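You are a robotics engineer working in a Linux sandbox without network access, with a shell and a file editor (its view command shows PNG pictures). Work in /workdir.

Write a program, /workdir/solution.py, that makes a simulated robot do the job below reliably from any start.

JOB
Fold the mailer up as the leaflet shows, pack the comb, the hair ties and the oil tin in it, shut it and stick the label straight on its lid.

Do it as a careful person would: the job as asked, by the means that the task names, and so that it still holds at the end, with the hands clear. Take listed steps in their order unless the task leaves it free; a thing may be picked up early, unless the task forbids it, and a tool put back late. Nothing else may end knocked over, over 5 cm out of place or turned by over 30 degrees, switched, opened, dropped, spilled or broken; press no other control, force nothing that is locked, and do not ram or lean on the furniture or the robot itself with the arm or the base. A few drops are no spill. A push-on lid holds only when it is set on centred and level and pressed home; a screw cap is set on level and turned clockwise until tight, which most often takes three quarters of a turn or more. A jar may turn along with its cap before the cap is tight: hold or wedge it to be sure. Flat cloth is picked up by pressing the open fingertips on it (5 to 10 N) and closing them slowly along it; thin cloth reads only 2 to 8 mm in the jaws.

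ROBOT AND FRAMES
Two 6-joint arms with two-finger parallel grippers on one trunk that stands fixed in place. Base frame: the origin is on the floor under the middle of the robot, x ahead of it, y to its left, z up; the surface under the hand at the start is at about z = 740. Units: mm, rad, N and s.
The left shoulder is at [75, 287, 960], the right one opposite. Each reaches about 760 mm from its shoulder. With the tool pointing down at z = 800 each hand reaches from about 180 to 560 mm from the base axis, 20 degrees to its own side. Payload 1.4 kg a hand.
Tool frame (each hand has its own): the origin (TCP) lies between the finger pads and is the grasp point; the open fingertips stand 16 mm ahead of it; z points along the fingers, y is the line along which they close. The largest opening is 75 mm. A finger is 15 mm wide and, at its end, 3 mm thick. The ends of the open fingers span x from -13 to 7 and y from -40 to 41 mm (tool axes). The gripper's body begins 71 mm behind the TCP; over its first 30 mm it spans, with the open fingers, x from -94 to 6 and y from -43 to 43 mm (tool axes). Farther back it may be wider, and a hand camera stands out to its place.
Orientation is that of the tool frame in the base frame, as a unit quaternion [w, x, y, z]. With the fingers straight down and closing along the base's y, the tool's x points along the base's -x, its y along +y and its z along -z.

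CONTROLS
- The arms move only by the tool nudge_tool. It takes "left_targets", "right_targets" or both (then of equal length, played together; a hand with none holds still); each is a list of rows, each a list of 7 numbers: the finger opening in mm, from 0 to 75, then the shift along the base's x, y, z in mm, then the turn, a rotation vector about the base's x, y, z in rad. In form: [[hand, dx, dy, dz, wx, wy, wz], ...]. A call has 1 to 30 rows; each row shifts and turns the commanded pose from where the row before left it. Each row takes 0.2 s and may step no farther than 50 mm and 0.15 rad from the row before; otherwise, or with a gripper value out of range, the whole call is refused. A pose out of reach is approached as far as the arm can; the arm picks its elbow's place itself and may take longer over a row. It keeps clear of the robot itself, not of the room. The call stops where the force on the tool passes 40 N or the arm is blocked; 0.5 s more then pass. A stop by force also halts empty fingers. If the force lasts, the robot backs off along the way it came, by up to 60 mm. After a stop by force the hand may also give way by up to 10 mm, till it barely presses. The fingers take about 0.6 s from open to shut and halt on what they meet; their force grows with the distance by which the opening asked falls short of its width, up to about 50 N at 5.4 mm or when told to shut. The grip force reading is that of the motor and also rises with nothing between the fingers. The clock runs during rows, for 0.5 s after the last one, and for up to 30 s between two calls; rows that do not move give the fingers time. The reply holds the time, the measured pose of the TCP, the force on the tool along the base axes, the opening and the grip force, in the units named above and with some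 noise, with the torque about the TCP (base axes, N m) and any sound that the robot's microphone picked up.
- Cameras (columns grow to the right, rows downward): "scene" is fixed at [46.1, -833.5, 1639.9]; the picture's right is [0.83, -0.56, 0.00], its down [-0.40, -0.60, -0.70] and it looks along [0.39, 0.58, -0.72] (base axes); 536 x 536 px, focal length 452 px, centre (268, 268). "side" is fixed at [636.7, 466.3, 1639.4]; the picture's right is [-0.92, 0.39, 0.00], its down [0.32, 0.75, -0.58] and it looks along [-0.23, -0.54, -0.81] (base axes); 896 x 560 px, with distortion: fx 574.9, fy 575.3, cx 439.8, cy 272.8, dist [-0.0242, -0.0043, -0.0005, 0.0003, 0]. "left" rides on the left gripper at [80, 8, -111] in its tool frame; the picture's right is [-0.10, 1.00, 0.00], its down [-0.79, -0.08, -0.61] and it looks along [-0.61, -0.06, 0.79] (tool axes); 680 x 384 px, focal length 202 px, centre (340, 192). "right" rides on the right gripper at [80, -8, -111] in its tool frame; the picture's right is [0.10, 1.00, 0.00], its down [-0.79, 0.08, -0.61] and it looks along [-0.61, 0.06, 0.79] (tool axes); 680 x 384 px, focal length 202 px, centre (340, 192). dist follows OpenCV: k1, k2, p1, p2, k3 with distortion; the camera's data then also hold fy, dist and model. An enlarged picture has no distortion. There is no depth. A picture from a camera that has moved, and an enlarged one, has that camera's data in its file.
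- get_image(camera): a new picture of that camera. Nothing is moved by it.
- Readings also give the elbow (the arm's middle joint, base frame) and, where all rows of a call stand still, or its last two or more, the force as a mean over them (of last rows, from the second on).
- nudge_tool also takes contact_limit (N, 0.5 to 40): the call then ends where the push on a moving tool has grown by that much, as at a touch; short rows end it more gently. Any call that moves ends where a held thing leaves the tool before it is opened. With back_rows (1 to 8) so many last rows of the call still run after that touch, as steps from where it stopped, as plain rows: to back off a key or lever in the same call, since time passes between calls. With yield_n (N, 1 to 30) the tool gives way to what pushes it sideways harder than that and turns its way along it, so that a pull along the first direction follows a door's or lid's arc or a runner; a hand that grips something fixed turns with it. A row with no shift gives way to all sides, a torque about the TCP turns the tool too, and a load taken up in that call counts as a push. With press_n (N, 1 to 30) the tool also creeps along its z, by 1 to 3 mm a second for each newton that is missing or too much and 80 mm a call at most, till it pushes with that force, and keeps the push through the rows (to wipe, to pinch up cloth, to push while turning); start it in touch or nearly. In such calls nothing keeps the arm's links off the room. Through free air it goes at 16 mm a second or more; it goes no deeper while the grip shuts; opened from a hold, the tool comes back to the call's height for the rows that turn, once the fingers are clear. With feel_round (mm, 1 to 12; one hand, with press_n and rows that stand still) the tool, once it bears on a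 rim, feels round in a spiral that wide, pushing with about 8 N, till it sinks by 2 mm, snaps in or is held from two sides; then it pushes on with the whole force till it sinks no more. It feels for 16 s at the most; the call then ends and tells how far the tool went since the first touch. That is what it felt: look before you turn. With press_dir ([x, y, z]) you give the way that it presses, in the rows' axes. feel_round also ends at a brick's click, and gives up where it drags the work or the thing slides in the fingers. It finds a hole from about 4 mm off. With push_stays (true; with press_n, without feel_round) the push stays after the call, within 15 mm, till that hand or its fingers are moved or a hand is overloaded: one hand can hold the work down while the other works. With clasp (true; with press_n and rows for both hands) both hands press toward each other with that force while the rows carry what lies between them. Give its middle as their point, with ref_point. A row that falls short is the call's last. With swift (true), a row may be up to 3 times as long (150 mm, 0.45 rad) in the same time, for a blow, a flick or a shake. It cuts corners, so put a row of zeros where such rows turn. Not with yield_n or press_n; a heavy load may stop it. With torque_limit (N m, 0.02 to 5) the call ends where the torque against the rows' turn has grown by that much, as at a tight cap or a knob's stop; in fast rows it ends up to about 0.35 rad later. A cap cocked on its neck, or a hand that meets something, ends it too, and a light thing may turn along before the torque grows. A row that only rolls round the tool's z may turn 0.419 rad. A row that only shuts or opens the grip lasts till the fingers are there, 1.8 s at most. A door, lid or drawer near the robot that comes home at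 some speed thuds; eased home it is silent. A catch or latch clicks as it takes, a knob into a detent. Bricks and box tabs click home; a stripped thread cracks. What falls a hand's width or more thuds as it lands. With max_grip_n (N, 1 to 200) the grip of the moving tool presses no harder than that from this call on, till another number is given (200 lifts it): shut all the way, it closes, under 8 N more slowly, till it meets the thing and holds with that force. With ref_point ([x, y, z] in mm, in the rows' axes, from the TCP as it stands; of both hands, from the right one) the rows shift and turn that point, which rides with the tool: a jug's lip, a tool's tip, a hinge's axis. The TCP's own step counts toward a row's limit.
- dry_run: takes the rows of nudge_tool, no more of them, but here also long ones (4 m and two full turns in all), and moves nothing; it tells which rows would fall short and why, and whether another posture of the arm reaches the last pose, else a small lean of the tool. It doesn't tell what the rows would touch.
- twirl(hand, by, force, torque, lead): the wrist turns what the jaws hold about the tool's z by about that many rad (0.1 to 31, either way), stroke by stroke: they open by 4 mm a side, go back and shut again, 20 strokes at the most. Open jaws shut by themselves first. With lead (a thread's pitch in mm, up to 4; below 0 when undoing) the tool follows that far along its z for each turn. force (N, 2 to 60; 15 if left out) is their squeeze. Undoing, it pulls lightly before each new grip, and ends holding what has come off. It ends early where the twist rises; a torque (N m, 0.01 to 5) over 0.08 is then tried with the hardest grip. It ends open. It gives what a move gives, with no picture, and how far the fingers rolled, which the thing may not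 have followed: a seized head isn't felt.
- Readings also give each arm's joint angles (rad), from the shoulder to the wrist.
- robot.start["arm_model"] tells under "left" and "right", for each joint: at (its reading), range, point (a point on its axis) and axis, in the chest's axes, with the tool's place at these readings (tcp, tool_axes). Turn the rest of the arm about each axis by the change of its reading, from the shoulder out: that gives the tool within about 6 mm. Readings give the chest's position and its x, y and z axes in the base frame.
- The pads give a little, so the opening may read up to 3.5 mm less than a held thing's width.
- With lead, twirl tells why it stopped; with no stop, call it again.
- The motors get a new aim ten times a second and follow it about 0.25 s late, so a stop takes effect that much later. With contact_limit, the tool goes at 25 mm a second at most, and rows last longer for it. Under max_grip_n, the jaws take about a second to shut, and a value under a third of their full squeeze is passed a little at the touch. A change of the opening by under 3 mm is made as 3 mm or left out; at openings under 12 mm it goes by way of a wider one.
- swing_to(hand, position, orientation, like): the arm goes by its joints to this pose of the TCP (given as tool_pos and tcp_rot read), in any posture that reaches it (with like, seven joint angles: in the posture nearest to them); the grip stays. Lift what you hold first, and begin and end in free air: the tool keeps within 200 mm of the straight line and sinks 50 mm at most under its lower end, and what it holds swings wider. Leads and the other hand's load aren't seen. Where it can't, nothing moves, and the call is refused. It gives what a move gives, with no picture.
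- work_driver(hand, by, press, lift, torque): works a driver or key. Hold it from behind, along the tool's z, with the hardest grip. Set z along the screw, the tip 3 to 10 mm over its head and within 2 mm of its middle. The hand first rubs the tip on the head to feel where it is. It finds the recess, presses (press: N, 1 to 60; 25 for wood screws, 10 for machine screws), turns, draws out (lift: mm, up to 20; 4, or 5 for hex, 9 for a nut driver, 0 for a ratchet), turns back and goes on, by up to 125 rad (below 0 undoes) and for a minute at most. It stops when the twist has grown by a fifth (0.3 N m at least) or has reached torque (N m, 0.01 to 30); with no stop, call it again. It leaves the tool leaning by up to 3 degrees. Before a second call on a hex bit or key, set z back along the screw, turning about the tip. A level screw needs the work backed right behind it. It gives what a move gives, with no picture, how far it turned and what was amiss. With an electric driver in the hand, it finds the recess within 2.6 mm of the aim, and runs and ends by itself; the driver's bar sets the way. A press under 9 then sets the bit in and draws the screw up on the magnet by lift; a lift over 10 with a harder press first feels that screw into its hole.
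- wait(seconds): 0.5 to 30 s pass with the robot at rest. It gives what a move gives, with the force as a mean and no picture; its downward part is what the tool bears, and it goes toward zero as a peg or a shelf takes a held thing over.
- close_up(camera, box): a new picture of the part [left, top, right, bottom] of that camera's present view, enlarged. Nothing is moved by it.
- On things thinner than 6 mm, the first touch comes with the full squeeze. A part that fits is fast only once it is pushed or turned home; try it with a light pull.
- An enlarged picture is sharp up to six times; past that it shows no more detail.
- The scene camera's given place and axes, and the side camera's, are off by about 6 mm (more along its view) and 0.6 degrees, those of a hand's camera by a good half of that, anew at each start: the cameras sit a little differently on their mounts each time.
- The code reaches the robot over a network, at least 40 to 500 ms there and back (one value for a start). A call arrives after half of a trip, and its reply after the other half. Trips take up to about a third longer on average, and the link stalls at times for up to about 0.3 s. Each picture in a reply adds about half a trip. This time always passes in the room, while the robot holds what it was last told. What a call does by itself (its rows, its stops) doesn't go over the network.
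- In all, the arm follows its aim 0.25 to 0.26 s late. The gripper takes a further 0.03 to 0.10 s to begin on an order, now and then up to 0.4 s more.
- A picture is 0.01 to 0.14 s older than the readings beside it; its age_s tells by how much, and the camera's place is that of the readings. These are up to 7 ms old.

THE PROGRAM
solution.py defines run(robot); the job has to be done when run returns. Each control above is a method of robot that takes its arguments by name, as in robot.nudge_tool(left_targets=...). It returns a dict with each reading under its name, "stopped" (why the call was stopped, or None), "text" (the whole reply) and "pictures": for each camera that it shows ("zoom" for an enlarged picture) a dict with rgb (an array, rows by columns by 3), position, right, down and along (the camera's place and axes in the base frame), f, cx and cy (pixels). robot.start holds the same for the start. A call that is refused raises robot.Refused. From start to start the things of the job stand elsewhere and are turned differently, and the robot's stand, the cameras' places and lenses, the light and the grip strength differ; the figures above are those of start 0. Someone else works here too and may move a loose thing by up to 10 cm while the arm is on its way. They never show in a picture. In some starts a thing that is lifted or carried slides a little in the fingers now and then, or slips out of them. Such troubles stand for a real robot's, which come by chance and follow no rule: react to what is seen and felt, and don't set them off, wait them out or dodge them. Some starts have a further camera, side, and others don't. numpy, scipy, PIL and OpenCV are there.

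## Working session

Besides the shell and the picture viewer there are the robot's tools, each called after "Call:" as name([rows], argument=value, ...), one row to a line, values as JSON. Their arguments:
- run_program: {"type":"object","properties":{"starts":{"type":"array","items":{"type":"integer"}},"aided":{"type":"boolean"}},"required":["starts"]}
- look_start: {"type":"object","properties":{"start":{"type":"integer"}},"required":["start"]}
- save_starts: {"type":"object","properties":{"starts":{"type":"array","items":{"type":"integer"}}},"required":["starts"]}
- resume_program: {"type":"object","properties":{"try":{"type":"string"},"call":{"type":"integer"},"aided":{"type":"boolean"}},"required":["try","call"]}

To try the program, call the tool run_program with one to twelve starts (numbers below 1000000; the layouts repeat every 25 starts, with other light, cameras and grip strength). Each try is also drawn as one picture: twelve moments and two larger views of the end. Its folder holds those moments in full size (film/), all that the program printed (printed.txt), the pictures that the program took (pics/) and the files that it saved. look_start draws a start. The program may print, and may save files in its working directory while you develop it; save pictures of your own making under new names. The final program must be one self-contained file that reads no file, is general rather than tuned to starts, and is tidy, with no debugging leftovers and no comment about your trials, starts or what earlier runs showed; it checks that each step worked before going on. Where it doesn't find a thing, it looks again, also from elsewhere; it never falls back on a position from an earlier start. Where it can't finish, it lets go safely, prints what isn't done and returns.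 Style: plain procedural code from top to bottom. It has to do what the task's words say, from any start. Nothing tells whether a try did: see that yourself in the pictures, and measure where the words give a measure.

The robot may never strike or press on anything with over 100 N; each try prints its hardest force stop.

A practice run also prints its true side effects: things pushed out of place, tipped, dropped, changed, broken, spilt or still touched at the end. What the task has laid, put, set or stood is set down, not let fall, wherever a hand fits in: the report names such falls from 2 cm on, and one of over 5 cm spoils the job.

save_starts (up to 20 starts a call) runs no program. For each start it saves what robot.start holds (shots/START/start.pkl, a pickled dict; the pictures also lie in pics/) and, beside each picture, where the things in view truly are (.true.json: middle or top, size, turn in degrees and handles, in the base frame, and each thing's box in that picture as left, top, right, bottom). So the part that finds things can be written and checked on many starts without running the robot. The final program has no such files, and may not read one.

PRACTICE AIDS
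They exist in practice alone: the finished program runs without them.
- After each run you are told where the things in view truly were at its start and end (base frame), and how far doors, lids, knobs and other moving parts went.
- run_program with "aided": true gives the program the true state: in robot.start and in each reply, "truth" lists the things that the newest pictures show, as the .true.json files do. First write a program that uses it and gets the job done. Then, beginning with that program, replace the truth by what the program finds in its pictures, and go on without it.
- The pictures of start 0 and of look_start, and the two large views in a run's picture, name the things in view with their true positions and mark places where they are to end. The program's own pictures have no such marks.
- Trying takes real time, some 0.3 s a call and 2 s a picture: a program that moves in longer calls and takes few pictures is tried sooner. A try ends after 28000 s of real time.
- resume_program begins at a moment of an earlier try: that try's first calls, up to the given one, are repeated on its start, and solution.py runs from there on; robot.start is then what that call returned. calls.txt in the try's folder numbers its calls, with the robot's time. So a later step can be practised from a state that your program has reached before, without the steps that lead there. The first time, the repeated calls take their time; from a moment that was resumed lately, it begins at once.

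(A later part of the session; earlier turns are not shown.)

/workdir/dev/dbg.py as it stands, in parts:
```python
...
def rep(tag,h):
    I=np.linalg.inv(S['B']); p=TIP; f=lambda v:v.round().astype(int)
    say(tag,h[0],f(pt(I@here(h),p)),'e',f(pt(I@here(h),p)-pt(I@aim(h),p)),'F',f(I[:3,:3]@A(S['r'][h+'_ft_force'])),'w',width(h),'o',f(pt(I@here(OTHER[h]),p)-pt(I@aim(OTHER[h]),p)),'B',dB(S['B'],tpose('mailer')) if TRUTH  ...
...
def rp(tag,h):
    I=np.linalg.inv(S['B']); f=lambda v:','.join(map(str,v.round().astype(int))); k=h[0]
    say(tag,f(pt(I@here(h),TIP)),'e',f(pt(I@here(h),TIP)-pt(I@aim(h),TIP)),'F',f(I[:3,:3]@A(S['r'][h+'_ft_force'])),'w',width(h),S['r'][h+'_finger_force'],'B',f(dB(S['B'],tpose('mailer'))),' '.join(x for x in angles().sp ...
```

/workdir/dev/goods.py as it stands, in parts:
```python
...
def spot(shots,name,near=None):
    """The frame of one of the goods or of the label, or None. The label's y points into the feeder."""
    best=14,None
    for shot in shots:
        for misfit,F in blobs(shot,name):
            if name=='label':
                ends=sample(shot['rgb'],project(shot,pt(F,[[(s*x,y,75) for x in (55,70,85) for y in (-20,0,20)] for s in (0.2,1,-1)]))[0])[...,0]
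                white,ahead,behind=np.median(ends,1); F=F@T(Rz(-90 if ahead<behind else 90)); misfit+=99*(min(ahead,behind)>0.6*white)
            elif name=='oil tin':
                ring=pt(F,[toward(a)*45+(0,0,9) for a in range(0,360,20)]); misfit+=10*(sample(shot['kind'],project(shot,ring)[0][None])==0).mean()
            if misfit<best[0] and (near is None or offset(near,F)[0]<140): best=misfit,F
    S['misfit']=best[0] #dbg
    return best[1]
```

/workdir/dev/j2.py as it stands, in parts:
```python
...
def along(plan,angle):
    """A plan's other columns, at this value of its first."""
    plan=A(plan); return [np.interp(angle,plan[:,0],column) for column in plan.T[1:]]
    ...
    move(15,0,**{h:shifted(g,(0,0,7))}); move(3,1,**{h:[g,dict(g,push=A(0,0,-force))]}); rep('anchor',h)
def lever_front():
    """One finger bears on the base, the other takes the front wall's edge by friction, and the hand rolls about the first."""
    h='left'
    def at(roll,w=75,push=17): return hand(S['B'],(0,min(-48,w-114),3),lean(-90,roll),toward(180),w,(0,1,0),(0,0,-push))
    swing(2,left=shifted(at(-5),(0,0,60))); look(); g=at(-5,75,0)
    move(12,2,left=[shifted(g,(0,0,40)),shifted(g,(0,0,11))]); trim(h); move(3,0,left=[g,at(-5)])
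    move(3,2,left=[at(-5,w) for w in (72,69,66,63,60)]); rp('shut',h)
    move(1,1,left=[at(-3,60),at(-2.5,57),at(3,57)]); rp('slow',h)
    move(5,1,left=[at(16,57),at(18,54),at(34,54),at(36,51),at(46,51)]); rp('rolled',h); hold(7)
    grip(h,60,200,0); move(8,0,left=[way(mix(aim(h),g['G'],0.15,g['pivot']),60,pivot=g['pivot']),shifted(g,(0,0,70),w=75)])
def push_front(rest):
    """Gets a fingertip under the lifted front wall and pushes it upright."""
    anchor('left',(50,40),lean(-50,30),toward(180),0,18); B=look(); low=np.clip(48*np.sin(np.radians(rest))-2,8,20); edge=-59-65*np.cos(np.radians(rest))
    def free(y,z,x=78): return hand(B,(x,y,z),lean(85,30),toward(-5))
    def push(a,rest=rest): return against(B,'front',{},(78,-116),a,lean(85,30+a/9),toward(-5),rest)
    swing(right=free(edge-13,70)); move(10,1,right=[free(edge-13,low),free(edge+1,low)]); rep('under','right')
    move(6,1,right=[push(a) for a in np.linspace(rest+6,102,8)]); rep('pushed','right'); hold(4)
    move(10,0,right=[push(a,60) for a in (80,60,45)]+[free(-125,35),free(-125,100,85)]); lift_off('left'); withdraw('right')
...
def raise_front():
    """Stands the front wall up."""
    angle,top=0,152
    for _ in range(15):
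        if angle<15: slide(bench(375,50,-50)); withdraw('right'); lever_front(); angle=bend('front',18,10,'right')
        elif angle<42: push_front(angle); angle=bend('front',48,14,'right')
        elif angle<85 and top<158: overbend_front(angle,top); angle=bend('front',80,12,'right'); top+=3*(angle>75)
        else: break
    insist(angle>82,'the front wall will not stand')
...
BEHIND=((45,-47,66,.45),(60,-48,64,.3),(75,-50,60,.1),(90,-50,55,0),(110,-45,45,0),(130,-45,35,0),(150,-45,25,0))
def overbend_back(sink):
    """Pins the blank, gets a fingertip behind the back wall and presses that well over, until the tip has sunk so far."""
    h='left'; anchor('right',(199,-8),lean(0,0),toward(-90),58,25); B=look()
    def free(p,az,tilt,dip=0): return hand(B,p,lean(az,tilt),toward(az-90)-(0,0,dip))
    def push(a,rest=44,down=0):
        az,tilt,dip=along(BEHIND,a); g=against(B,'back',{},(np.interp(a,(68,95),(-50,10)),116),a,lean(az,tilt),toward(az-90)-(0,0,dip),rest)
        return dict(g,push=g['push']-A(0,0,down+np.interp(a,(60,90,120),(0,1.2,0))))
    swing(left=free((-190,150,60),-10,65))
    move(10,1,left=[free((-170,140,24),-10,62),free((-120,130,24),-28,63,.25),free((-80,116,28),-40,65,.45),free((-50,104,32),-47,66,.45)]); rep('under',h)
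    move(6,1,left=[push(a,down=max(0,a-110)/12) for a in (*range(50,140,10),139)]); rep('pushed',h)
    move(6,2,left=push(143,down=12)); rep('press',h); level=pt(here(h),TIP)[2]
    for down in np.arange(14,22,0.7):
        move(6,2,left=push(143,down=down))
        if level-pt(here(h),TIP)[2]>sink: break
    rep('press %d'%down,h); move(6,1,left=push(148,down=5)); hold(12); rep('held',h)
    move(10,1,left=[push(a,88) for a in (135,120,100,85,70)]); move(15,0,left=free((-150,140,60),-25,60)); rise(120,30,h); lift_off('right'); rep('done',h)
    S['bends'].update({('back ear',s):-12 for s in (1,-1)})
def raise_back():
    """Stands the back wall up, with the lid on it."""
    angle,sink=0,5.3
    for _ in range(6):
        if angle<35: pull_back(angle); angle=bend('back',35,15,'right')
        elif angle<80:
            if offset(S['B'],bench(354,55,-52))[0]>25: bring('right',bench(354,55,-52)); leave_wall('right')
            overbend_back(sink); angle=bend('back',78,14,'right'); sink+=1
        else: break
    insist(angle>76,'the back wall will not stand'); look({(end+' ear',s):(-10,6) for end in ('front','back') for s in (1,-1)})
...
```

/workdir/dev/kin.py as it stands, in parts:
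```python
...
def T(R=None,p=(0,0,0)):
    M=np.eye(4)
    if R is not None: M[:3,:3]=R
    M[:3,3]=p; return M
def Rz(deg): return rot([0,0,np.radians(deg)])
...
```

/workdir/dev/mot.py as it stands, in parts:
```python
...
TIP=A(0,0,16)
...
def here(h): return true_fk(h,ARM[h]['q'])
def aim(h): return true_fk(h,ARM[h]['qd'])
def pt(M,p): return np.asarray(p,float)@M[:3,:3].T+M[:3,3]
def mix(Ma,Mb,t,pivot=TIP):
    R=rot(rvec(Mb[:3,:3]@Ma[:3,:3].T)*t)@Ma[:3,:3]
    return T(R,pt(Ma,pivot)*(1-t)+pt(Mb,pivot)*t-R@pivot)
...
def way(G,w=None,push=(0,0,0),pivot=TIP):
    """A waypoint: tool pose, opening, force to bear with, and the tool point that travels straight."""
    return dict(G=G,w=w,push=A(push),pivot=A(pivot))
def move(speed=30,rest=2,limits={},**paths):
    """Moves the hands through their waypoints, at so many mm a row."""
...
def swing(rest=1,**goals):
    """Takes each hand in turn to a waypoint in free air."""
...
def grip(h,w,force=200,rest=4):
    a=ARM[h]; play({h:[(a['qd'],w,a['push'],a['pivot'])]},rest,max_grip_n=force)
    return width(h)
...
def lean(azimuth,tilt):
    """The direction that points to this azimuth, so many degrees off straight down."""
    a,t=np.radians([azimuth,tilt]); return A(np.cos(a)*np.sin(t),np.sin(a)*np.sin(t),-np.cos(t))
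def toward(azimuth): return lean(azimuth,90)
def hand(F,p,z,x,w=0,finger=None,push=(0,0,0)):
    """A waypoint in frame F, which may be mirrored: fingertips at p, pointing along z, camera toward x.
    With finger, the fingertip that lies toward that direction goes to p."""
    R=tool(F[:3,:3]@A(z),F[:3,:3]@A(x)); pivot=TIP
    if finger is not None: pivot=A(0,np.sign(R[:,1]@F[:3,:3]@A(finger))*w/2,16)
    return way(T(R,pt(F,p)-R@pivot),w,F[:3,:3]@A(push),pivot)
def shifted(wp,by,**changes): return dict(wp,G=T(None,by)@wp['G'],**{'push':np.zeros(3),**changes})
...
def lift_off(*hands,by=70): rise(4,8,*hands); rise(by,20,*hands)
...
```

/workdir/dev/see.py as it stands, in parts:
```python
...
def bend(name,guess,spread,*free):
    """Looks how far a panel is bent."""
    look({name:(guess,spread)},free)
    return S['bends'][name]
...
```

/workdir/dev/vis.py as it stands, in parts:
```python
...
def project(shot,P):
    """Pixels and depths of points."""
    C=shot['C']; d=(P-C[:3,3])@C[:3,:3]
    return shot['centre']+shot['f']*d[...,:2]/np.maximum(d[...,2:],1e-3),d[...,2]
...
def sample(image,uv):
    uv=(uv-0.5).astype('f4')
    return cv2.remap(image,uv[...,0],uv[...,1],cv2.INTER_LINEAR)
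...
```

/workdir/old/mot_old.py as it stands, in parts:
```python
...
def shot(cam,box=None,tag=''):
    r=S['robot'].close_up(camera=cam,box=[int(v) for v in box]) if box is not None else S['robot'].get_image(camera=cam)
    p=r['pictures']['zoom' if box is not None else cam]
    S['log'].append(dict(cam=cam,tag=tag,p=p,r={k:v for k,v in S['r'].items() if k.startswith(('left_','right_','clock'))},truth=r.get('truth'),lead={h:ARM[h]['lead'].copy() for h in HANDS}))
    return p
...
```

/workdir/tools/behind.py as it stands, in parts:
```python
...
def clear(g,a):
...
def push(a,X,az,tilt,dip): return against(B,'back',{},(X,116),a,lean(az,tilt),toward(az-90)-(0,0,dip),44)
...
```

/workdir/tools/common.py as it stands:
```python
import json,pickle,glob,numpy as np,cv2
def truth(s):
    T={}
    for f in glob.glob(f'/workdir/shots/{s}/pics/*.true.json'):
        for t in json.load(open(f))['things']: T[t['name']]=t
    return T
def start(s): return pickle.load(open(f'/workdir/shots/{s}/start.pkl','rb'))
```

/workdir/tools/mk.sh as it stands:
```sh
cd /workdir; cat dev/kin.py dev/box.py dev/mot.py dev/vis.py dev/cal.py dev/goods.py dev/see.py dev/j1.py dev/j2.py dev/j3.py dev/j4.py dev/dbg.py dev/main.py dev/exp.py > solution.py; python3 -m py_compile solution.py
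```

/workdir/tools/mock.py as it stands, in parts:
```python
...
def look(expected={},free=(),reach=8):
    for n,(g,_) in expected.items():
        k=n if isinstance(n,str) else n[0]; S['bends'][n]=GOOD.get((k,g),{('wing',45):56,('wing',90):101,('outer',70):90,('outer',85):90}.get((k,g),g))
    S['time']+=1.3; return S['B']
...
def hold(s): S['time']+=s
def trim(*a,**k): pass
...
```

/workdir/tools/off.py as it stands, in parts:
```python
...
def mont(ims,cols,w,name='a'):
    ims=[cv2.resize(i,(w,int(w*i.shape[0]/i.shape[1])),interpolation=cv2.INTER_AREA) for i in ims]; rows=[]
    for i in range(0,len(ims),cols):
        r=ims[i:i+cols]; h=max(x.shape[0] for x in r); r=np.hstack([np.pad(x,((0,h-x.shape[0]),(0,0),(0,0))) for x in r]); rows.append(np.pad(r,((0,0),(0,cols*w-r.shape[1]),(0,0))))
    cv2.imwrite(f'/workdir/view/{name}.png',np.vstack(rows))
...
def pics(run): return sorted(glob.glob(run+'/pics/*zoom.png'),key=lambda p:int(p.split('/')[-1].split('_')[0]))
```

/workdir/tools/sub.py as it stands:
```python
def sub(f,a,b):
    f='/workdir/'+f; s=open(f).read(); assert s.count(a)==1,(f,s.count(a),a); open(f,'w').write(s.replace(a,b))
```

```bash
cd /workdir && python3 - <<'E'
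import sys; sys.path.insert(0,'tools')
from sub import sub
import re
s=open('dev/j2.py').read()
a=s.index('def lever_front'); b=s.index('def push_front')
s=s[:a]+'''def lever_front():
    """One finger bears on the base, the other takes the front wall's edge by friction, and the hand rolls about the first."""
    h='left'
    def at(roll,w,push=26): return hand(S['B'],(0,min(-48,w-117.5),3),lean(-90,roll),toward(180),w,(0,1,0),(0,0,-push))
    swing(2,left=shifted(at(-3,75),(0,0,60))); look(); g=at(-3,75,0)
    move(12,2,left=[shifted(g,(0,0,40)),shifted(g,(0,0,9))]); trim(h); move(3,0,left=[g,at(-3,75)])
    move(3,2,left=[at(-3,w) for w in (72,69,66)]); move(2,1,left=at(1,66)); rp('lifted',h); w=max(grip(h,44,13,2)-3,54); rp('grip',h)
    move(3,1,left=[dict(at(roll,w,push),w=44) for roll,w,push in ((14,w,26),(28,55,22),(42,54,18))]); rp('rolled',h); hold(7)
    grip(h,62,200,0); move(8,0,left=[way(mix(aim(h),g['G'],0.15,g['pivot']),62,pivot=g['pivot']),shifted(g,(0,0,70),w=75)])
'''+s[b:]
s=s.replace("    for _ in range(15):\n        if angle<15: slide","    for _ in range(22):\n        if angle<14: slide")
open('dev/j2.py','w').write(s)
E
echo > dev/exp.py; for s in 202 203 204 206 207; do python3 tools/log.py 080_start$s 'raised' 'MARK the right ears' | grep -v "^.*LOOK" | cut -c1-170; done; cat tools/behind.py
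```

```text
== 080_start202
322/441 raised l [-122 58 135] e [-2 3 0] F [-9 3 7] w 2.6 o [3 -8 -5] B [1 -1 0] bw=85 fw=88 lfe=-14 lid=7
325/447 let go l [-180 143 107] e [0 5 -4] F [1 -1 -1] w 29.6 o [2 -7 -5] B [1 -1 0] bw=42 fw=88 lfe=-14 llw=8
338/460 anchor r [199 -12 -3] e [0 -4 -6] F [0 0 28] w 57.8 o [-1 4 -3] B [-1 -2 1] llw=8 rfe=-14
344/469 under l [-50 107 26] e [0 3 -6] F [-2 -3 2] w 0.0 o [0 -4 -6] B [-1 -2 1] bw=47 llw=9 rfe=-14
345/476 pushed l [11 27 33] e [1 8 -9] F [2 4 2] w 0.0 o [0 -5 -6] B [-1 -9 2] bw=135 fw=88 rfe=-14
346/478 press l [11 27 29] e [1 11 -10] F [0 2 10] w 0.0 o [0 -4 -6] B [-1 -9 2] bw=138 fw=88 lbe=-4 rbe=-4 rfe=-14
358/492 press 21 l [11 24 24] e [1 8 -15] F [-1 1 18] w 0.0 o [0 -5 -7] B [-1 -9 2] bw=147 fw=88 lbe=-24 rbe=-24 rfe=-14
360/506 held l [12 22 26] e [2 9 -10] F [-1 3 9] w 0.0 o [0 -4 -6] B [-1 -9 3] bw=146 fw=88 lbe=-25 rbe=-25 rfe=-14
365/517 done l [-149 142 180] e [1 2 0] F [-1 0 -1] w 0.0 o [1 2 1] B [-1 -9 2] lbe=-11 llw=9 rbe=-11 rfe=-14
== 080_start203
254/356 raised l [-126 55 134] e [-6 -1 -1] F [-7 5 5] w 2.6 o [3 -9 -7] B [1 -1 0] bw=88 fw=88 lfe=-14 lid=4
257/363 let go l [-179 139 109] e [0 1 -2] F [0 0 -1] w 29.4 o [3 -8 -7] B [1 -1 0] bw=44 fw=88 lfe=-14 llw=8
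270/375 anchor r [198 -11 -4] e [-1 -3 -7] F [1 0 25] w 57.9 o [0 1 0] B [0 -1 0] llw=8 rfe=-14
276/385 under l [-51 106 30] e [-1 2 -2] F [0 -3 1] w 0.0 o [-1 -3 -7] B [0 -1 0] bw=48 llw=9 rfe=-14
277/392 pushed l [7 21 38] e [-3 2 -4] F [1 4 4] w 0.0 o [-1 -4 -8] B [-1 -4 1] bw=136 fw=88 rfe=-14
278/393 press l [6 20 33] e [-4 4 -6] F [-1 1 10] w 0.0 o [-1 -4 -8] B [-1 -4 1] bw=140 fw=88 lbe=-6 rbe=-6 rfe=-14
285/401 press 18 l [5 19 27] e [-5 3 -12] F [2 1 12] w 0.0 o [-1 -4 -8] B [-1 -4 1] bw=145 fw=88 lbe=-19 rbe=-19 rfe=-14
287/416 held l [7 18 30] e [-3 5 -6] F [-2 2 8] w 0.0 o [-1 -4 -8] B [-1 -4 1] bw=145 fw=88 lbe=-20 rbe=-20 rfe=-14
292/426 done l [-149 140 183] e [1 0 3] F [0 0 -1] w 0.0 o [3 3 1] B [-1 -4 1] lbe=-8 llw=9 rbe=-8 rfe=-14
== 080_start204
521/730 raised l [-122 55 135] e [-2 0 -1] F [-4 3 5] w 2.7 o [2 -4 -4] B [0 2 0] bw=90 fw=88 lfe=-14 lid=2
524/737 let go l [-178 141 109] e [2 3 -1] F [0 0 -1] w 29.5 o [2 -4 -4] B [0 2 0] bw=45 fw=88 lfe=-14 llw=7
537/750 anchor r [199 -10 -3] e [0 -2 -6] F [-1 0 27] w 58.3 o [1 3 -1] B [1 2 0] llw=7 rfe=-14
543/759 under l [-49 106 29] e [1 2 -3] F [-1 -3 1] w 0.0 o [0 -2 -6] B [1 1 0] bw=48 llw=9 rfe=-14
544/766 pushed l [0 42 26] e [-10 23 -16] F [0 8 -1] w 0.0 o [0 -4 -6] B [1 -17 4] bw=98 fw=88 rfe=-14 row=2
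545/767 press l [-6 41 14] e [-16 25 -25] F [-1 4 3] w 0.0 o [0 -4 -6] B [0 -17 4] bw=101 fw=88 rfe=-14
547/770 press 14 l [-11 42 7] e [-21 26 -32] F [-1 4 4] w 0.0 o [0 -4 -6] B [1 -17 4] bw=101 fw=88 lid=2 rfe=-14
549/784 held l [-11 34 9] e [-21 21 -26] F [-3 4 0] w 0.0 o [0 -7 -7] B [0 -26 7] bw=99 fw=88 lid=2 rfe=-14
554/794 done l [-150 141 181] e [0 1 1] F [0 0 -1] w 0.0 o [3 3 1] B [0 -26 7] llw=9 rfe=-14
566/808 wall r [58 -60 40] e [0 1 -2] F [1 -2 4] w 2.5 o [3 1 0] B [1 1 -1] bw=52 fw=88 lfe=-14 llw=9 rfe=-14
568/812 dragged r [57 -58 43] e [-1 2 2] F [1 1 1] w 2.5 o [3 1 1] B [0 3 0] bw=50 fw=86 lfe=-14 llw=9 rfe=-14
578/826 anchor r [197 -9 -3] e [-2 -1 -6] F [-1 -2 28] w 57.4 o [3 0 0] B [1 1 -1] bw=50 fw=86 llw=9 rfe=-14
584/835 under l [-50 104 31] e [0 0 -1] F [-1 -2 2] w 0.0 o [-3 -2 -7] B [1 1 0] bw=50 llw=9 rfe=-14
585/841 pushed l [3 20 40] e [-7 1 -2] F [0 6 5] w 0.0 o [-3 -2 -7] B [1 1 0] bw=138 fw=86 lbe=-3 rbe=-3 rfe=-14
586/843 press l [1 18 34] e [-9 2 -5] F [0 3 12] w 0.0 o [-3 -1 -6] B [1 1 0] bw=142 fw=86 lbe=-11 rbe=-11 rfe=-14
593/851 press 18 l [0 16 28] e [-10 0 -11] F [2 1 13] w 0.0 o [-3 -1 -6] B [1 1 0] bw=148 fw=86 lbe=-28 rbe=-28 rfe=-14
595/865 held l [2 16 31] e [-8 3 -4] F [-3 2 8] w 0.0 o [-3 -1 -6] B [1 1 0] bw=147 fw=86 lbe=-28 rbe=-28 rfe=-14
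600/876 done l [-150 141 183] e [0 1 3] F [1 0 -2] w 0.0 o [1 5 2] B [1 1 0] lbe=-13 llw=9 rbe=-13 rfe=-14
== 080_start206
488/744 raised l [-129 58 133] e [-9 2 -3] F [-8 4 5] w 2.9 o [6 -4 -3] B [0 1 0] bw=86 fw=88 lfe=-14 llw=3 lid=5
491/751 let go l [-180 139 110] e [-1 1 -1] F [2 -1 -1] w 29.5 o [5 -4 -4] B [0 1 0] bw=43 fw=88 lfe=-14 llw=8
504/766 anchor r [199 -11 -1] e [0 -3 -4] F [1 -1 28] w 58.0 o [-1 2 1] B [0 0 0] llw=8 rfe=-14
510/776 under l [-52 106 30] e [-2 2 -2] F [0 -3 1] w 0.0 o [0 -3 -4] B [0 1 0] bw=47 llw=10 rfe=-14
511/783 pushed l [-1 50 34] e [-11 31 -8] F [-4 11 3] w 0.0 o [0 -4 -4] B [3 -9 2] bw=91 fw=88 rfe=-14 row=2 rwt=9
512/784 press l [-10 48 19] e [-20 32 -20] F [-5 8 5] w 0.0 o [1 -4 -4] B [3 -10 2] bw=96 fw=88 rfe=-14 row=2 rwt=9
514/787 press 14 l [-16 48 12] e [-26 32 -27] F [-5 7 5] w 0.0 o [1 -4 -4] B [3 -10 2] bw=98 fw=88 low=2 lid=-2 rfe=-14 row=3 rwt=8
516/801 held l [-15 47 13] e [-25 34 -22] F [-8 9 3] w 0.0 o [0 -4 -4] B [3 -10 3] bw=98 fw=88 lid=-3 rbe=-3 rfe=-14 row=3 rwt=8
521/812 done l [-150 141 183] e [0 1 3] F [-1 0 0] w 0.0 o [2 3 2] B [0 -7 1] llw=6 rfe=-14
532/822 anchor r [198 -10 -1] e [-1 -2 -4] F [1 -3 28] w 58.0 o [1 2 4] B [0 1 0] llw=6 rfe=-14
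538/832 under l [-51 105 31] e [-1 1 -1] F [-2 -3 1] w 0.0 o [-2 -3 -5] B [0 1 0] bw=49 llw=6 rfe=-14
539/838 pushed l [2 21 40] e [-8 2 -2] F [-1 3 3] w 0.0 o [-1 -2 -4] B [0 0 0] bw=137 fw=88 lbe=-2 rbe=-2 rfe=-14
540/840 press l [1 19 35] e [-9 3 -4] F [-2 2 11] w 0.0 o [-1 -2 -4] B [0 0 0] bw=141 fw=88 lbe=-9 rbe=-9 rfe=-14
546/848 press 17 l [-1 16 28] e [-11 0 -11] F [1 0 15] w 0.0 o [-1 -2 -4] B [0 0 0] bw=148 fw=88 lbe=-27 rbe=-27 rfe=-14
548/862 held l [1 15 29] e [-9 3 -6] F [-3 3 10] w 0.0 o [-1 -2 -4] B [0 0 1] bw=148 fw=88 lbe=-29 rbe=-29 rfe=-14
553/873 done l [-150 141 183] e [0 1 3] F [1 0 -2] w 0.0 o [1 4 1] B [0 0 1] lbe=-14 llw=8 rbe=-14 rfe=-14
== 080_start207
353/586 raised l [-121 53 134] e [-1 -3 -1] F [-2 4 2] w 2.7 o [0 -7 -6] B [-1 0 1] bw=90 fw=88 lfe=-15 lid=2
356/594 let go l [-180 137 108] e [0 -1 -3] F [2 -2 2] w 29.6 o [0 -7 -6] B [-1 0 1] bw=45 fw=88 lfe=-15 llw=7
369/610 anchor r [197 -11 -6] e [-2 -3 -9] F [1 1 27] w 57.5 o [-1 0 -2] B [-1 0 0] llw=7 rfe=-15
375/620 under l [-51 102 30] e [-1 -2 -2] F [0 -3 0] w 0.0 o [-2 -3 -8] B [-1 0 0] bw=48 llw=8 rfe=-15
376/627 pushed l [3 45 29] e [-7 27 -12] F [-2 11 2] w 0.0 o [-2 -5 -9] B [1 -13 3] bw=91 fw=88 rfe=-15 row=2 rwt=8
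377/629 press l [-3 44 17] e [-13 29 -22] F [-3 7 4] w 0.0 o [-2 -5 -9] B [0 -14 3] bw=97 fw=88 rfe=-15 row=2 rwt=7
379/631 press 14 l [-7 44 10] e [-17 29 -29] F [-1 7 4] w 0.0 o [-2 -6 -8] B [0 -14 3] bw=98 fw=88 rfe=-15 row=2 rwt=6
381/646 held l [-6 43 14] e [-16 31 -21] F [-5 9 2] w 0.0 o [-2 -6 -8] B [0 -14 3] bw=98 fw=88 rbe=-2 rfe=-15 row=2 rwt=7
386/657 done l [-150 138 185] e [0 -2 5] F [0 0 -1] w 0.0 o [2 6 2] B [-2 -10 2] llw=14 rfe=-14
397/668 anchor r [197 -12 -6] e [-2 -4 -9] F [2 2 26] w 57.3 o [0 -1 5] B [-1 0 0] llw=14 rfe=-14
403/678 under l [-52 101 29] e [-2 -3 -3] F [-2 -3 3] w 0.0 o [-1 -4 -9] B [-1 0 0] bw=49 llw=14 rfe=-14
404/685 pushed l [2 18 41] e [-8 0 -1] F [-1 4 5] w 0.0 o [-1 -4 -9] B [-1 0 0] bw=138 fw=88 lbe=-3 rbe=-3 rfe=-14
405/686 press l [0 16 36] e [-10 0 -3] F [-2 4 11] w 0.0 o [-1 -4 -9] B [-1 0 0] bw=142 fw=88 lbe=-11 rbe=-11 rfe=-14
412/696 press 18 l [-2 13 29] e [-12 -2 -10] F [0 2 13] w 0.0 o [-1 -4 -9] B [-1 0 0] bw=148 fw=88 lbe=-28 rbe=-28 rfe=-14
414/711 held l [1 12 31] e [-9 0 -4] F [-2 2 8] w 0.0 o [-1 -4 -9] B [-1 0 0] bw=148 fw=88 lbe=-29 rbe=-29 rfe=-14
419/722 done l [-150 139 184] e [0 -1 4] F [0 -1 -2] w 0.0 o [4 4 3] B [-1 0 0] lbe=-14 llw=14 rbe=-14 rfe=-14
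exec(open('/workdir/tools/off.py').read())
B=station(354,55,-52); h='left'
PART=['tip']*10+['body']*3+['stalk']*2+['cam']+['motor']*2+['link%d'%i for i in range(7)]+['wr']
def clear(g,a):
    q,e=solve(h,g['G']); C,r=spheres(h,q[None],0); P=fk(ARM[h],q,True)[1]; C=np.concatenate([C,[[(P[3]+P[4])/2]]],1); r=np.r_[r,30]
    b={'front':88,'back':a,('wing',-1):8}; out=[]
    for n in ('lid','flap',('wing',-1),('back ear',-1)):
        p=PANELS[n]; d=(distance(C,[(B@panel_frame(n,b),(*p[3].min(0),0),(*p[3].max(0),3))])-r)[0]
        k=10+d[10:].argmin(); out.append('%s %s %d'%(nm(n),PART[k],d[k]))
        if n=='flap': k=18+d[18:].argmin(); out.append('%s %d'%(PART[k],d[k]))
    out.append('table %d'%(C[0,10:,2]-r[10:]-740).min()); out.append('j%d'%np.degrees(np.minimum(q-ARM[h]['lo'],ARM[h]['hi']-q).min()))
    return ' | '.join(out)
def free(p,az,tilt,dip=0): return hand(B,p,lean(az,tilt),toward(az-90)-(0,0,dip))
def push(a,X,az,tilt,dip): return against(B,'back',{},(X,116),a,lean(az,tilt),toward(az-90)-(0,0,dip),44)
if __name__=="__main__":
  for k in (((-170,140,24),-10,62),((-110,130,24),-25,62,.2),((-50,118,28),-38,65,.45),((-15,111,30),-42,65,.45),((20,104,32),-47,66,.45)): print(k,clear(free(*k),42))
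  for a in (45,50,60,70,80,90,110): print(a,clear(push(a,20,*along(BEHIND,a)),a))
  for X in (-40,-70):
    for a in (45,50,60,70,80,90,110): print(X,a,clear(push(a,X,*along(BEHIND,a)),a))
```

```bash
cd /workdir && sh tools/mk.sh && cat > /tmp/b2.py <<'E'
__name__='x'
exec(open('/workdir/tools/behind.py').read())
for X in (-50,-20,0,20):
    for a in (44,48,52,56,60,65,70): print(X,a,clear(push(a,X,*along(BEHIND,a)),a))
E
python3 /tmp/b2.py; grep -h "leant" runs/07[4-9]*/out.txt runs/080*/out.txt | head
```

```text
-50 44 lid body -3 | flap body -2 | wr 20 | wing- body -3 | backE- cam 45 | table 34 | j23
-50 48 lid body 4 | flap body 5 | link6 25 | wing- body 4 | backE- cam 45 | table 40 | j24
-50 52 lid body 13 | flap body 14 | link6 31 | wing- body 13 | backE- cam 45 | table 46 | j24
-50 56 lid body 21 | flap body 23 | link5 37 | wing- body 21 | backE- cam 45 | table 52 | j25
-50 60 lid body 30 | flap body 32 | link5 41 | wing- body 30 | backE- cam 46 | table 58 | j25
-50 65 lid body 39 | flap body 42 | link5 48 | wing- cam 38 | backE- cam 47 | table 68 | j26
-50 70 lid body 48 | flap body 53 | link5 58 | wing- cam 37 | backE- cam 49 | table 77 | j28
-20 44 lid body -3 | flap body -3 | wr 8 | wing- body 6 | backE- cam 29 | table 34 | j22
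-20 48 lid body 4 | flap body 5 | link6 13 | wing- body 13 | backE- cam 29 | table 40 | j23
-20 52 lid body 13 | flap body 14 | link6 19 | wing- cam 18 | backE- cam 30 | table 46 | j23
-20 56 lid body 21 | flap link5 21 | link5 21 | wing- cam 18 | backE- cam 30 | table 52 | j24
-20 60 lid body 30 | flap link5 25 | link5 25 | wing- cam 18 | backE- cam 31 | table 58 | j24
-20 65 lid body 39 | flap link5 33 | link5 33 | wing- cam 17 | backE- cam 34 | table 68 | j26
-20 70 lid body 48 | flap link4 44 | link4 44 | wing- cam 17 | backE- cam 37 | table 77 | j27
0 44 lid body -3 | flap body -3 | wr 6 | wing- cam 9 | backE- cam 26 | table 34 | j22
0 48 lid body 4 | flap body 5 | link6 10 | wing- cam 10 | backE- cam 27 | table 40 | j22
0 52 lid body 13 | flap link5 13 | link5 13 | wing- cam 11 | backE- cam 27 | table 46 | j23
0 56 lid body 21 | flap link5 14 | link5 14 | wing- cam 11 | backE- cam 28 | table 52 | j23
0 60 lid body 30 | flap link5 18 | link5 18 | wing- cam 12 | backE- cam 29 | table 58 | j24
0 65 lid stalk 36 | flap link5 27 | link5 27 | wing- cam 12 | backE- cam 32 | table 68 | j25
0 70 lid stalk 38 | flap link4 35 | link4 35 | wing- cam 12 | backE- cam 36 | table 77 | j27
20 44 lid body -3 | flap body -3 | wr 3 | wing- cam 7 | backE- cam 26 | table 34 | j22
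20 48 lid body 4 | flap body 5 | link6 7 | wing- cam 8 | backE- cam 27 | table 40 | j22
20 52 lid body 13 | flap link5 11 | link5 11 | wing- cam 8 | backE- cam 27 | table 46 | j23
20 56 lid body 21 | flap link5 10 | link5 10 | wing- cam 8 | backE- cam 28 | table 52 | j23
20 60 lid cam 24 | flap link5 14 | link5 14 | wing- cam 9 | backE- cam 29 | table 58 | j24
20 65 lid cam 23 | flap link4 22 | link4 22 | wing- cam 9 | backE- cam 32 | table 68 | j25
20 70 lid cam 22 | flap link4 27 | link4 27 | wing- cam 9 | backE- cam 36 | table 77 | j26
407/638 TEXT ['the left forearm leant on something, up to 8 N']
317/538 TEXT ['the left forearm leant on something, up to 10 N']
318/544 TEXT ['the left forearm leant on something, up to 10 N']
425/545 TEXT ['the left forearm leant on something, up to 9 N']
426/551 TEXT ['the left forearm leant on something, up to 10 N']
274/459 TEXT ['the right forearm leant on something, up to 4 N']
280/445 TEXT ['the left forearm leant on something, up to 5 N']
```

```bash
cd /workdir && python3 - <<'E'
import sys; sys.path.insert(0,'tools')
from sub import sub
sub('dev/j2.py',"(np.interp(a,(68,95),(-50,10)),116)","(np.interp(a,(48,62),(-50,20)),116)")
sub('dev/j2.py',"""    move(6,1,left=[push(a,down=max(0,a-110)/12) for a in (*range(50,140,10),139)]); rep('pushed',h)
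    move(6,2,left=push(143,down=12)); rep('press',h); level=pt(here(h),TIP)[2]
    for down in np.arange(14,22,0.7):
        move(6,2,left=push(143,down=down))
        if level-pt(here(h),TIP)[2]>sink: break
    rep('press %d'%down,h); move(6,1,left=push(148,down=5)); hold(12); rep('held',h)
""","""    move(6,2,left=[push(a) for a in (49,55,62)]); rep('slid',h)
    move(6,1,left=[push(a,down=max(0,a-110)/12) for a in (*range(70,140,10),139)]); rep('pushed',h)
    if math.dist(pt(here(h),TIP),pt(aim(h),TIP))<22:
        move(6,2,left=push(143,down=12)); rep('press',h); level=pt(here(h),TIP)[2]
        for down in np.arange(14,22,0.7):
            move(6,2,left=push(143,down=down))
            if level-pt(here(h),TIP)[2]>sink: break
        rep('press %d'%down,h); move(6,1,left=push(148,down=5)); hold(12); rep('held',h)
        S['bends'].update({('back ear',s):-12 for s in (1,-1)})
""")
sub('dev/j2.py',"""lift_off('right'); rep('done',h)
    S['bends'].update({('back ear',s):-12 for s in (1,-1)})
""","""lift_off('right'); rep('done',h)
""")
sub('dev/j2.py',"overbend_back(sink); angle=bend('back',78,14,'right'); sink+=1","overbend_back(sink); angle=bend('back',78,14,'right'); sink+=angle>70")
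sub('dev/goods.py',"""                ends=sample(shot['rgb'],project(shot,pt(F,[[(s*x,y,75) for x in (55,70,85) for y in (-20,0,20)] for s in (0.2,1,-1)]))[0])[...,0]
                white,ahead,behind=np.median(ends,1); F=F@T(Rz(-90 if ahead<behind else 90)); misfit+=99*(min(ahead,behind)>0.6*white)
""","""                F=F@T(Rz(-90 if F[0,0]>0 else 90)); patches=[[(x,y*s,75) for x in (-20,0,20) for y in (55,70,85)] for s in (0.2,1)]
                label,feeder=np.median(sample(shot['rgb'],project(shot,pt(F,patches))[0])[...,0],1); misfit+=99*(feeder>0.6*label)
""")
E
sh tools/mk.sh; ls tools; cat tools/off.py; for r in 079_start113 080_start202 080_start206 080_start207; do python3 tools/log.py $r 'MARK the label' | grep -i "label\|==\|peel" | cut -c1-200; done
```

```text
behind.py
blob.py
col.py
common.py
geo.py
kp.py
last.sh
lay.py
log.py
mk.sh
mock.py
mont.py
off.py
out.sh
plan.py
reach.py
sub.py
t1.py
t10.py
t11.py
t12.py
t13.py
t14.py
t15.py
t16.py
t17.py
t18.py
t19.py
t2.py
t20.py
t21.py
t22.py
t3.py
t4.py
t5.py
t6.py
t7.py
t8.py
t9.py
top.py
top2.py
v1.py
v10.py
v11.py
v12.py
v2.py
v3.py
v4.py
v5.py
v6.py
v7.py
v8.py
v9.py
import sys; sys.path.insert(0,'/workdir/tools')
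from common import *
exec(open('/workdir/solution.py').read())
np.set_printoptions(suppress=True,linewidth=200,precision=1)
class R_: start=start(22)
setup(R_)
def say(*a): print(*a)
def draw(shot,B,bends,k=1):
    im=cv2.resize(shot['rgb'][...,::-1].astype('u1'),None,fx=k,fy=k,interpolation=cv2.INTER_CUBIC); im[cv2.resize(shot['clear'],None,fx=k,fy=k)<.5]//=2
    P,panel,uv,n=contour(shot,panel_frames(B,bends))
    if len(P):
        off,ok=find_edges(shot,uv,n,3)
        for u,o,f in zip(uv,off,ok): cv2.circle(im,tuple(((u*k-.5)*16).astype(int)),20,(0,0,255) if not f else (0,255,0) if abs(o)<1.3 else (255,100,0),-1,cv2.LINE_AA,4)
    return im
def mont(ims,cols,w,name='a'):
    ims=[cv2.resize(i,(w,int(w*i.shape[0]/i.shape[1])),interpolation=cv2.INTER_AREA) for i in ims]; rows=[]
    for i in range(0,len(ims),cols):
        r=ims[i:i+cols]; h=max(x.shape[0] for x in r); r=np.hstack([np.pad(x,((0,h-x.shape[0]),(0,0),(0,0))) for x in r]); rows.append(np.pad(r,((0,0),(0,cols*w-r.shape[1]),(0,0))))
    cv2.imwrite(f'/workdir/view/{name}.png',np.vstack(rows))
import glob
def looks(run):
    run='/workdir/runs/'+run; f=open(run+'/looks.pkl','rb'); Ls=[]; P=pics(run)
    while 1:
        try: L=pickle.load(f)
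        except EOFError: break
        for k,s in enumerate(L['shots']): s['file']=P[L['npic']-len(L['shots'])+k]
        Ls.append(L)
    return Ls
def reshoot(L):
    return [dict(develop(dict(rgb=cv2.imread(s['file'])[...,::-1],f=s['f'],cx=s['centre'][0],cy=s['centre'][1]),C,s['slack'],L['balls']),name=s['name']) for s in L['shots'] for C in [T(s['C'][:3,:3],s['C'][:3,3])]]
def pics(run): return sorted(glob.glob(run+'/pics/*zoom.png'),key=lambda p:int(p.split('/')[-1].split('_')[0]))
== 079_start113
755/1456 MARK the label cpu 29 15:52:49
759/1456 FOUND label [514.7 -207.1] -126 mis 1.5 err [-3 -1 0] pic 156
759/1456 peel (70, 57)
763/1472 pinch label r [192 6 86] e [3 2 11] F [-1 3 0] w 0.3 o [-2 -1 -3] B [1 -2 -1] bw=91 lid=91 rlw=94 tf=88
783/1498 SEELABEL [(np.float64(3.2), 2.0, 3.4, np.float64(3.8)), (np.float64(4.0), 1.9, 3.5, np.float64(3.8)), (np.float64(4.2), 1.9, 3.5, np.float64(3.8)), (np.float64(4.3), 1.9, 3.5, np.float64(4.0)
783/1498 LABEL seen [19 10 1] 39 [813.0, 863.0] bw=91 fw=89 llw=95 lid=91 rlw=94 tf=88
789/1507 SEELABEL [(np.float64(3.0), 2.4, -0.2, np.float64(-1.0)), (np.float64(3.2), 2.5, -0.3, np.float64(-1.0)), (np.float64(3.3), 2.4, -0.2, np.float64(-0.9)), (np.float64(3.4), 2.4, -0.2, np.float
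789/1507 LABEL seen [20 7 -3] 38 [814.0, 864.0] bw=91 fw=89 llw=95 lid=91 rlw=94 tf=88
790/1516 LABEL laid [18 6 -2] 24 [807.0, 842.0] bw=91 fw=89 llw=95 lid=91 rlw=94 tf=88
793/1523 LABEL pressed [18 5 -2] 34 [807.0, 841.0] bw=91 fw=89 lid=91 rlw=94 tf=89
795/1528 LABEL out [17 -1 -3] 3 [806.0, 810.0] bw=91 fw=89 llw=95 lid=91 rlw=94 tf=88
832/1582 SEELABEL [(np.float64(2.8), -2.0, 0.2, np.float64(-6.7)), (np.float64(2.8), -2.0, 0.2, np.float64(-6.7)), (np.float64(2.8), -2.0, 0.2, np.float64(-6.7)), (np.float64(3.0), -1.8, 0.2, np.float
832/1582 LABEL seen [17 0 -3] 2 [804.0, 808.0] fw=89 lid=91 rlw=94 tf=88
832/1582 LABEL end [17 0 -3] 2 [804.0, 808.0] fw=89 lid=91 rlw=94 tf=88
832/1582 FAILED the label the label is not seen to lie straight on the lid ['stick_label', 'insist']
== 080_start202
793/1292 MARK the label cpu 55 16:28:37
797/1292 FOUND label [452.3 -395.6] -58 mis 1.6 err [-2 -4 -1] pic 379
797/1292 peel (50, 57)
801/1306 pinch label r [327 -171 84] e [3 4 9] F [-1 -2 2] w 0.2 o [-2 -2 0] B [0 -1 1] rlw=93
819/1325 SEELABEL [(np.float64(3.8), -2.4, -1.9, np.float64(2.6)), (np.float64(4.3), -2.4, -1.9, np.float64(2.8)), (np.float64(4.3), -2.4, -1.9, np.float64(2.8)), (np.float64(55.7), 6.5, -12.5, np.flo
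819/1325 LABEL seen [17 5 -1] 39 [815.0, 864.0] bw=91 fw=89 llw=95 lid=91 rlw=93 tf=88
825/1338 SEELABEL [(np.float64(3.8), -0.7, 0.7, np.float64(0.5)), (np.float64(3.9), -0.7, 0.7, np.float64(0.4)), (np.float64(3.9), -0.7, 0.7, np.float64(0.3)), (np.float64(61.9), 7.5, -13.4, np.float6
825/1338 LABEL seen [20 7 -3] 39 [813.0, 863.0] bw=91 fw=89 llw=95 lid=91 rlw=93 tf=88
826/1351 LABEL laid [23 7 -4] 23 [807.0, 841.0] bw=91 fw=89 llw=95 lid=91 rlw=93 tf=88
829/1357 LABEL pressed [23 6 -5] 36 [807.0, 838.0] bw=91 fw=89 llw=95 lid=91 rlw=93 tf=88
831/1361 LABEL out [21 1 -5] 3 [806.0, 809.0] bw=91 fw=89 lid=91 rlw=93 tf=88
868/1409 SEELABEL [(np.float64(2.9), 1.4, 0.2, np.float64(-7.9)), (np.float64(2.9), 1.4, 0.2, np.float64(-7.9)), (np.float64(2.9), 1.4, 0.2, np.float64(-7.9)), (np.float64(3.1), 1.5, 0.2, np.float64(-
868/1409 LABEL seen [21 1 -5] 2 [804.0, 808.0] fw=89 lid=91 rlw=93 tf=88
868/1409 LABEL end [21 1 -5] 2 [804.0, 808.0] fw=89 lid=91 rlw=93 tf=88
868/1409 FAILED the label the label is not seen to lie straight on the lid ['stick_label', 'insist']
== 080_start206
983/1699 MARK the label cpu 61 16:35:02
987/1699 FOUND label [395.7 -355. ] -61 mis 0.8 err [-1 -2 0] pic 484
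987/1699 peel (130, 57)
991/1712 pinch label r [283 -196 82] e [1 3 7] F [2 -1 0] w 0.3 o [-2 -1 1] B [0 1 0] fw=89 riw=85 rlw=94
1011/1736 SEELABEL [(np.float64(3.3), -3.4, -0.9, np.float64(10.7)), (np.float64(4.0), -3.4, -1.0, np.float64(10.7)), (np.float64(4.7), -3.3, -0.9, np.float64(10.7)), (np.float64(4.9), -3.3, -1.2, np.
1011/1736 LABEL seen [14 5 7] 39 [814.0, 868.0] bw=91 fw=89 lid=91 riw=85 rlw=94 tf=88
1019/1744 SEELABEL [(np.float64(3.5), 0.0, 0.3, np.float64(0.3)), (np.float64(3.7), -0.0, 0.3, np.float64(0.3)), (np.float64(3.8), 0.0, -0.0, np.float64(0.1)), (np.float64(5.2), -1.6, -1.3, np.float64
1019/1744 LABEL seen [18 6 -2] 39 [814.0, 865.0] bw=91 fw=89 lid=91 riw=85 rlw=94 tf=88
1020/1749 LABEL laid [18 6 -2] 23 [807.0, 842.0] bw=91 fw=89 lid=91 riw=85 rlw=94 tf=88
1023/1756 LABEL pressed [18 5 -2] 34 [807.0, 841.0] bw=91 fw=89 lid=91 riw=85 rlw=94 tf=88
1025/1760 LABEL out [21 1 1] 3 [805.0, 810.0] bw=91 fw=89 lid=91 rlw=94 tf=88
1062/1810 SEELABEL [(np.float64(2.2), -1.7, 1.7, np.float64(-2.3)), (np.float64(2.3), -1.7, 1.7, np.float64(-2.3)), (np.float64(2.3), -1.7, 1.7, np.float64(-2.3)), (np.float64(2.3), -1.7, 1.7, np.floa
1062/1810 LABEL seen [21 1 1] 2 [804.0, 808.0] fw=89 lid=91 rlw=94 tf=88
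1062/1810 LABEL end [21 1 1] 2 [804.0, 808.0] fw=89 lid=91 rlw=94 tf=88
== 080_start207
850/1587 MARK the label cpu 55 16:33:24
854/1587 FOUND label [427.5 -259.4] -118 mis 0.9 err [1 2 0] pic 408
854/1587 peel (50, 57)
858/1600 pinch label r [183 -95 84] e [0 2 9] F [-2 3 0] w 0.2 o [-1 -5 3] B [-1 1 0] fw=89 lid=91 rlw=95 tf=88
875/1620 SEELABEL [(np.float64(8.4), 5.7, -1.5, np.float64(-1.2)), (np.float64(9.1), 5.7, -1.5, np.float64(-0.9)), (np.float64(9.1), 5.7, -1.5, np.float64(-0.9)), (np.float64(9.2), 5.8, -1.5, np.float
875/1620 LABEL seen [26 4 -7] 39 [813.0, 864.0] bw=91 fw=89 llw=94 lid=91 rlw=95 tf=88
882/1628 SEELABEL [(np.float64(7.8), -0.8, -0.2, np.float64(0.6)), (np.float64(8.1), -0.8, -0.2, np.float64(0.7)), (np.float64(8.3), -0.7, -0.2, np.float64(0.7)), (np.float64(8.7), -0.8, -0.2, np.floa
882/1628 LABEL seen [19 5 -5] 39 [811.0, 863.0] bw=91 fw=89 llw=94 lid=91 rlw=95 tf=88
883/1632 LABEL laid [18 8 -2] 22 [807.0, 840.0] bw=91 fw=89 llw=94 lid=91 tf=88
886/1639 LABEL pressed [17 7 -2] 38 [807.0, 839.0] bw=91 fw=89 llw=94 lid=91 rlw=95 tf=88
888/1643 LABEL out [18 2 -2] 3 [806.0, 809.0] bw=91 fw=89 lid=91 rlw=95 tf=88
926/1702 SEELABEL [(np.float64(2.5), -2.9, 1.0, np.float64(-2.6)), (np.float64(5.3), -2.8, 4.1, np.float64(-2.6)), (np.float64(5.3), -2.8, 4.1, np.float64(-2.6)), (np.float64(8.9), -2.2, 2.8, np.float
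926/1702 LABEL seen [18 2 -2] 2 [804.0, 808.0] bw=91 fw=89 llw=94 lid=91 tf=88
926/1702 LABEL end [18 2 -2] 2 [804.0, 808.0] bw=91 fw=89 llw=94 lid=91 tf=88
```

```bash
cd /workdir && cat > /tmp/l1.py <<'E'
exec(open('/workdir/tools/off.py').read())
ims=[]
for run in ('079_start113','080_start202','080_start206','080_start207'):
    d='/workdir/runs/'+run; f=open(d+'/labels.pkl','rb'); Ls=[]; P=pics(d)
    while 1:
        try: Ls.append(pickle.load(f))
        except EOFError: break
    for L in Ls[-2:]:
        print(run,L['npic'],len(P),list(L['C']))
        ims+=[cv2.resize(cv2.imread(p),(300,300)) for p in P[L['npic']-4:L['npic']]]
mont(ims,8,220)
E
python3 /tmp/l1.py; cat dev/vis.py | head -60
```

```text
079_start113 172 185 ['scene', 'right', 'left', 'side']
079_start113 184 185 ['scene', 'right', 'left', 'side']
080_start202 395 407 ['scene', 'right', 'left', 'side']
080_start202 407 407 ['scene', 'right', 'left', 'side']
080_start206 500 512 ['scene', 'right', 'left', 'side']
080_start206 512 512 ['scene', 'right', 'left', 'side']
080_start207 424 436 ['scene', 'right', 'left', 'side']
080_start207 436 436 ['scene', 'right', 'left', 'side']
def cam_T(p): return T(A([p['right'],p['down'],p['along']]).T,p['position'])
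def project(shot,P):
    """Pixels and depths of points."""
    C=shot['C']; d=(P-C[:3,3])@C[:3,:3]
    return shot['centre']+shot['f']*d[...,:2]/np.maximum(d[...,2:],1e-3),d[...,2]
def rays(shot,uv):
    d=(uv-shot['centre'])/shot['f']
    return np.concatenate([d,np.ones_like(d[...,:1])],-1)@shot['C'][:3,:3].T
def on_level(shot,uv,z):
    """Where the rays of these pixels meet the level z."""
    d=rays(shot,uv); o=shot['C'][:3,3]
    return o+d*(z-o[2])/np.minimum(d[...,2:],-1e-3)
def sample(image,uv):
    uv=(uv-0.5).astype('f4')
    return cv2.remap(image,uv[...,0],uv[...,1],cv2.INTER_LINEAR)
def disc(radius): return cv2.getStructuringElement(cv2.MORPH_ELLIPSE,(2*int(radius)+1,)*2)
def develop(p,C,slack,balls=()):
    """Sorts a picture's pixels by hue into card (1), table (-1) and other things.
    Slack is how far the camera may be off, and the balls stand for the arms."""
    rgb=cv2.GaussianBlur(p['rgb'].astype('f4'),(0,0),0.6); red,green,blue=cv2.split(rgb); warm,yellow=red-green,green-blue
    wood=(warm>0.14*red+2)&(yellow>0.65*warm)&(yellow<1.6*warm)&(red<235)
    ratio=float(np.median(yellow[wood]/warm[wood])) if wood.sum()>3000 else 1.
    burnt=np.clip((red-232)/16,0,1); burnt*=cv2.GaussianBlur(burnt,(0,0),4)>0.33
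    warm=np.maximum(warm,0.23*green*burnt)
    pink=0.66*ratio*warm-yellow; tint=np.minimum(pink,warm-0.07*red)/(red+30)
    wood=(pink<0)&(warm>0.08*red)&(yellow<2.2*ratio*warm)
    shot=dict(lens(p,C),rgb=rgb,slack=slack,pink=pink,tint=tint)
    hidden=cv2.morphologyEx(((tint<0)&~wood).astype('u1'),cv2.MORPH_OPEN,disc(2+2.3*p['f']/max(C[2,3]-TABLE,120)))
    arms=covered(shot,balls)
    return dict(shot,arms=arms,clear=1-(cv2.dilate(hidden,disc(3))|arms).astype('f4'),kind=((tint>0)-(wood&(hidden==0)).astype('f4'))*(1-arms))
def lens(p,C): return dict(f=p['f'],centre=A(p['cx'],p['cy']),size=A(p['rgb'].shape[1::-1]),C=C)
def covered(shot,balls):
    """The part of the picture that these balls hide."""
    mask=np.zeros(shot['size'][::-1].astype(int),'u1')
    for *middle,radius in balls:
        uv,depth=project(shot,A(middle))
        if depth>radius+15: cv2.circle(mask,tuple(uv.astype(int)),int(shot['f']*radius/depth),1,-1)
    return mask
def first_hit(frames,eye,P):
    """How far along the rays from the eye to these points, as a share, the nearest card lies."""
    o=np.einsum('ki,kij->kj',eye-frames[:,:3,3],frames[:,:3,:3])[:,None]; d=(P-eye)@frames[:,:3,:3]
    t=(1.5-o[...,2])/(d[...,2]+1e-9)
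    hit=(panel_at(o[...,:2]+t[...,None]*d[...,:2])==np.arange(len(frames))[:,None])&(t>0)
    return np.where(hit,t,np.inf).min(0)
def contour(shot,frames,only=slice(None)):
    """Where the picture should show the card's colour end: points, their panels, pixels and outward directions."""
    eye=shot['C'][:3,3]; panel,cut=RIM_PANEL[only],RIM_CUT[only]; M=frames[panel]
    P=np.einsum('nij,nj->ni',M[:,:3,:2],RIM[only])+M[:,:3,3]+1.5*M[:,:3,2]; out=np.einsum('nij,nj->ni',M[:,:3,:2],RIM_OUT[only])
    far=np.linalg.norm(P-eye,axis=1); view=(P-eye)/far[:,None]; facing=(view*M[:,:3,2]).sum(1)
    face=-np.sign(facing)[:,None]*M[:,:3,2]; along=np.cross(face,out); across=np.cross(along,view)
    across*=(np.sign((across*out).sum(1))/np.linalg.norm(across,axis=1))[:,None]
    P=P+1.5*np.where(cut[:,None],face,across); pixel=far/shot['f']; aside=across*(2*pixel+1.5)[:,None]
    band=cut&(-3*(face*across).sum(1)>1.5*pixel)&(first_hit(frames,eye,P-3*face+out)>1-1/far)
    inside,beyond=np.isfinite(first_hit(frames,eye,P-aside)),np.isfinite(first_hit(frames,eye,P+aside-3*face*band[:,None]))
    shown=first_hit(frames,eye,P+out*band[:,None])>1-3/far
    near,back=shown&inside&(band|~beyond),shown&band&beyond
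    P=np.vstack([P[near],(P-3*face)[back]]); across=np.vstack([across[near],-across[back]]); along=np.vstack([along[near],along[back]])
    uv,depth=project(shot,P); normal=(project(shot,P+along)[0]-uv)[:,::-1]*(1,-1)
    normal*=(np.sign(((project(shot,P+across)[0]-uv)*normal).sum(1))/(np.linalg.norm(normal,axis=1)+1e-9))[:,None]
    use=(depth>30)&(uv>4).all(1)&(uv<shot['size']-4).all(1)
```

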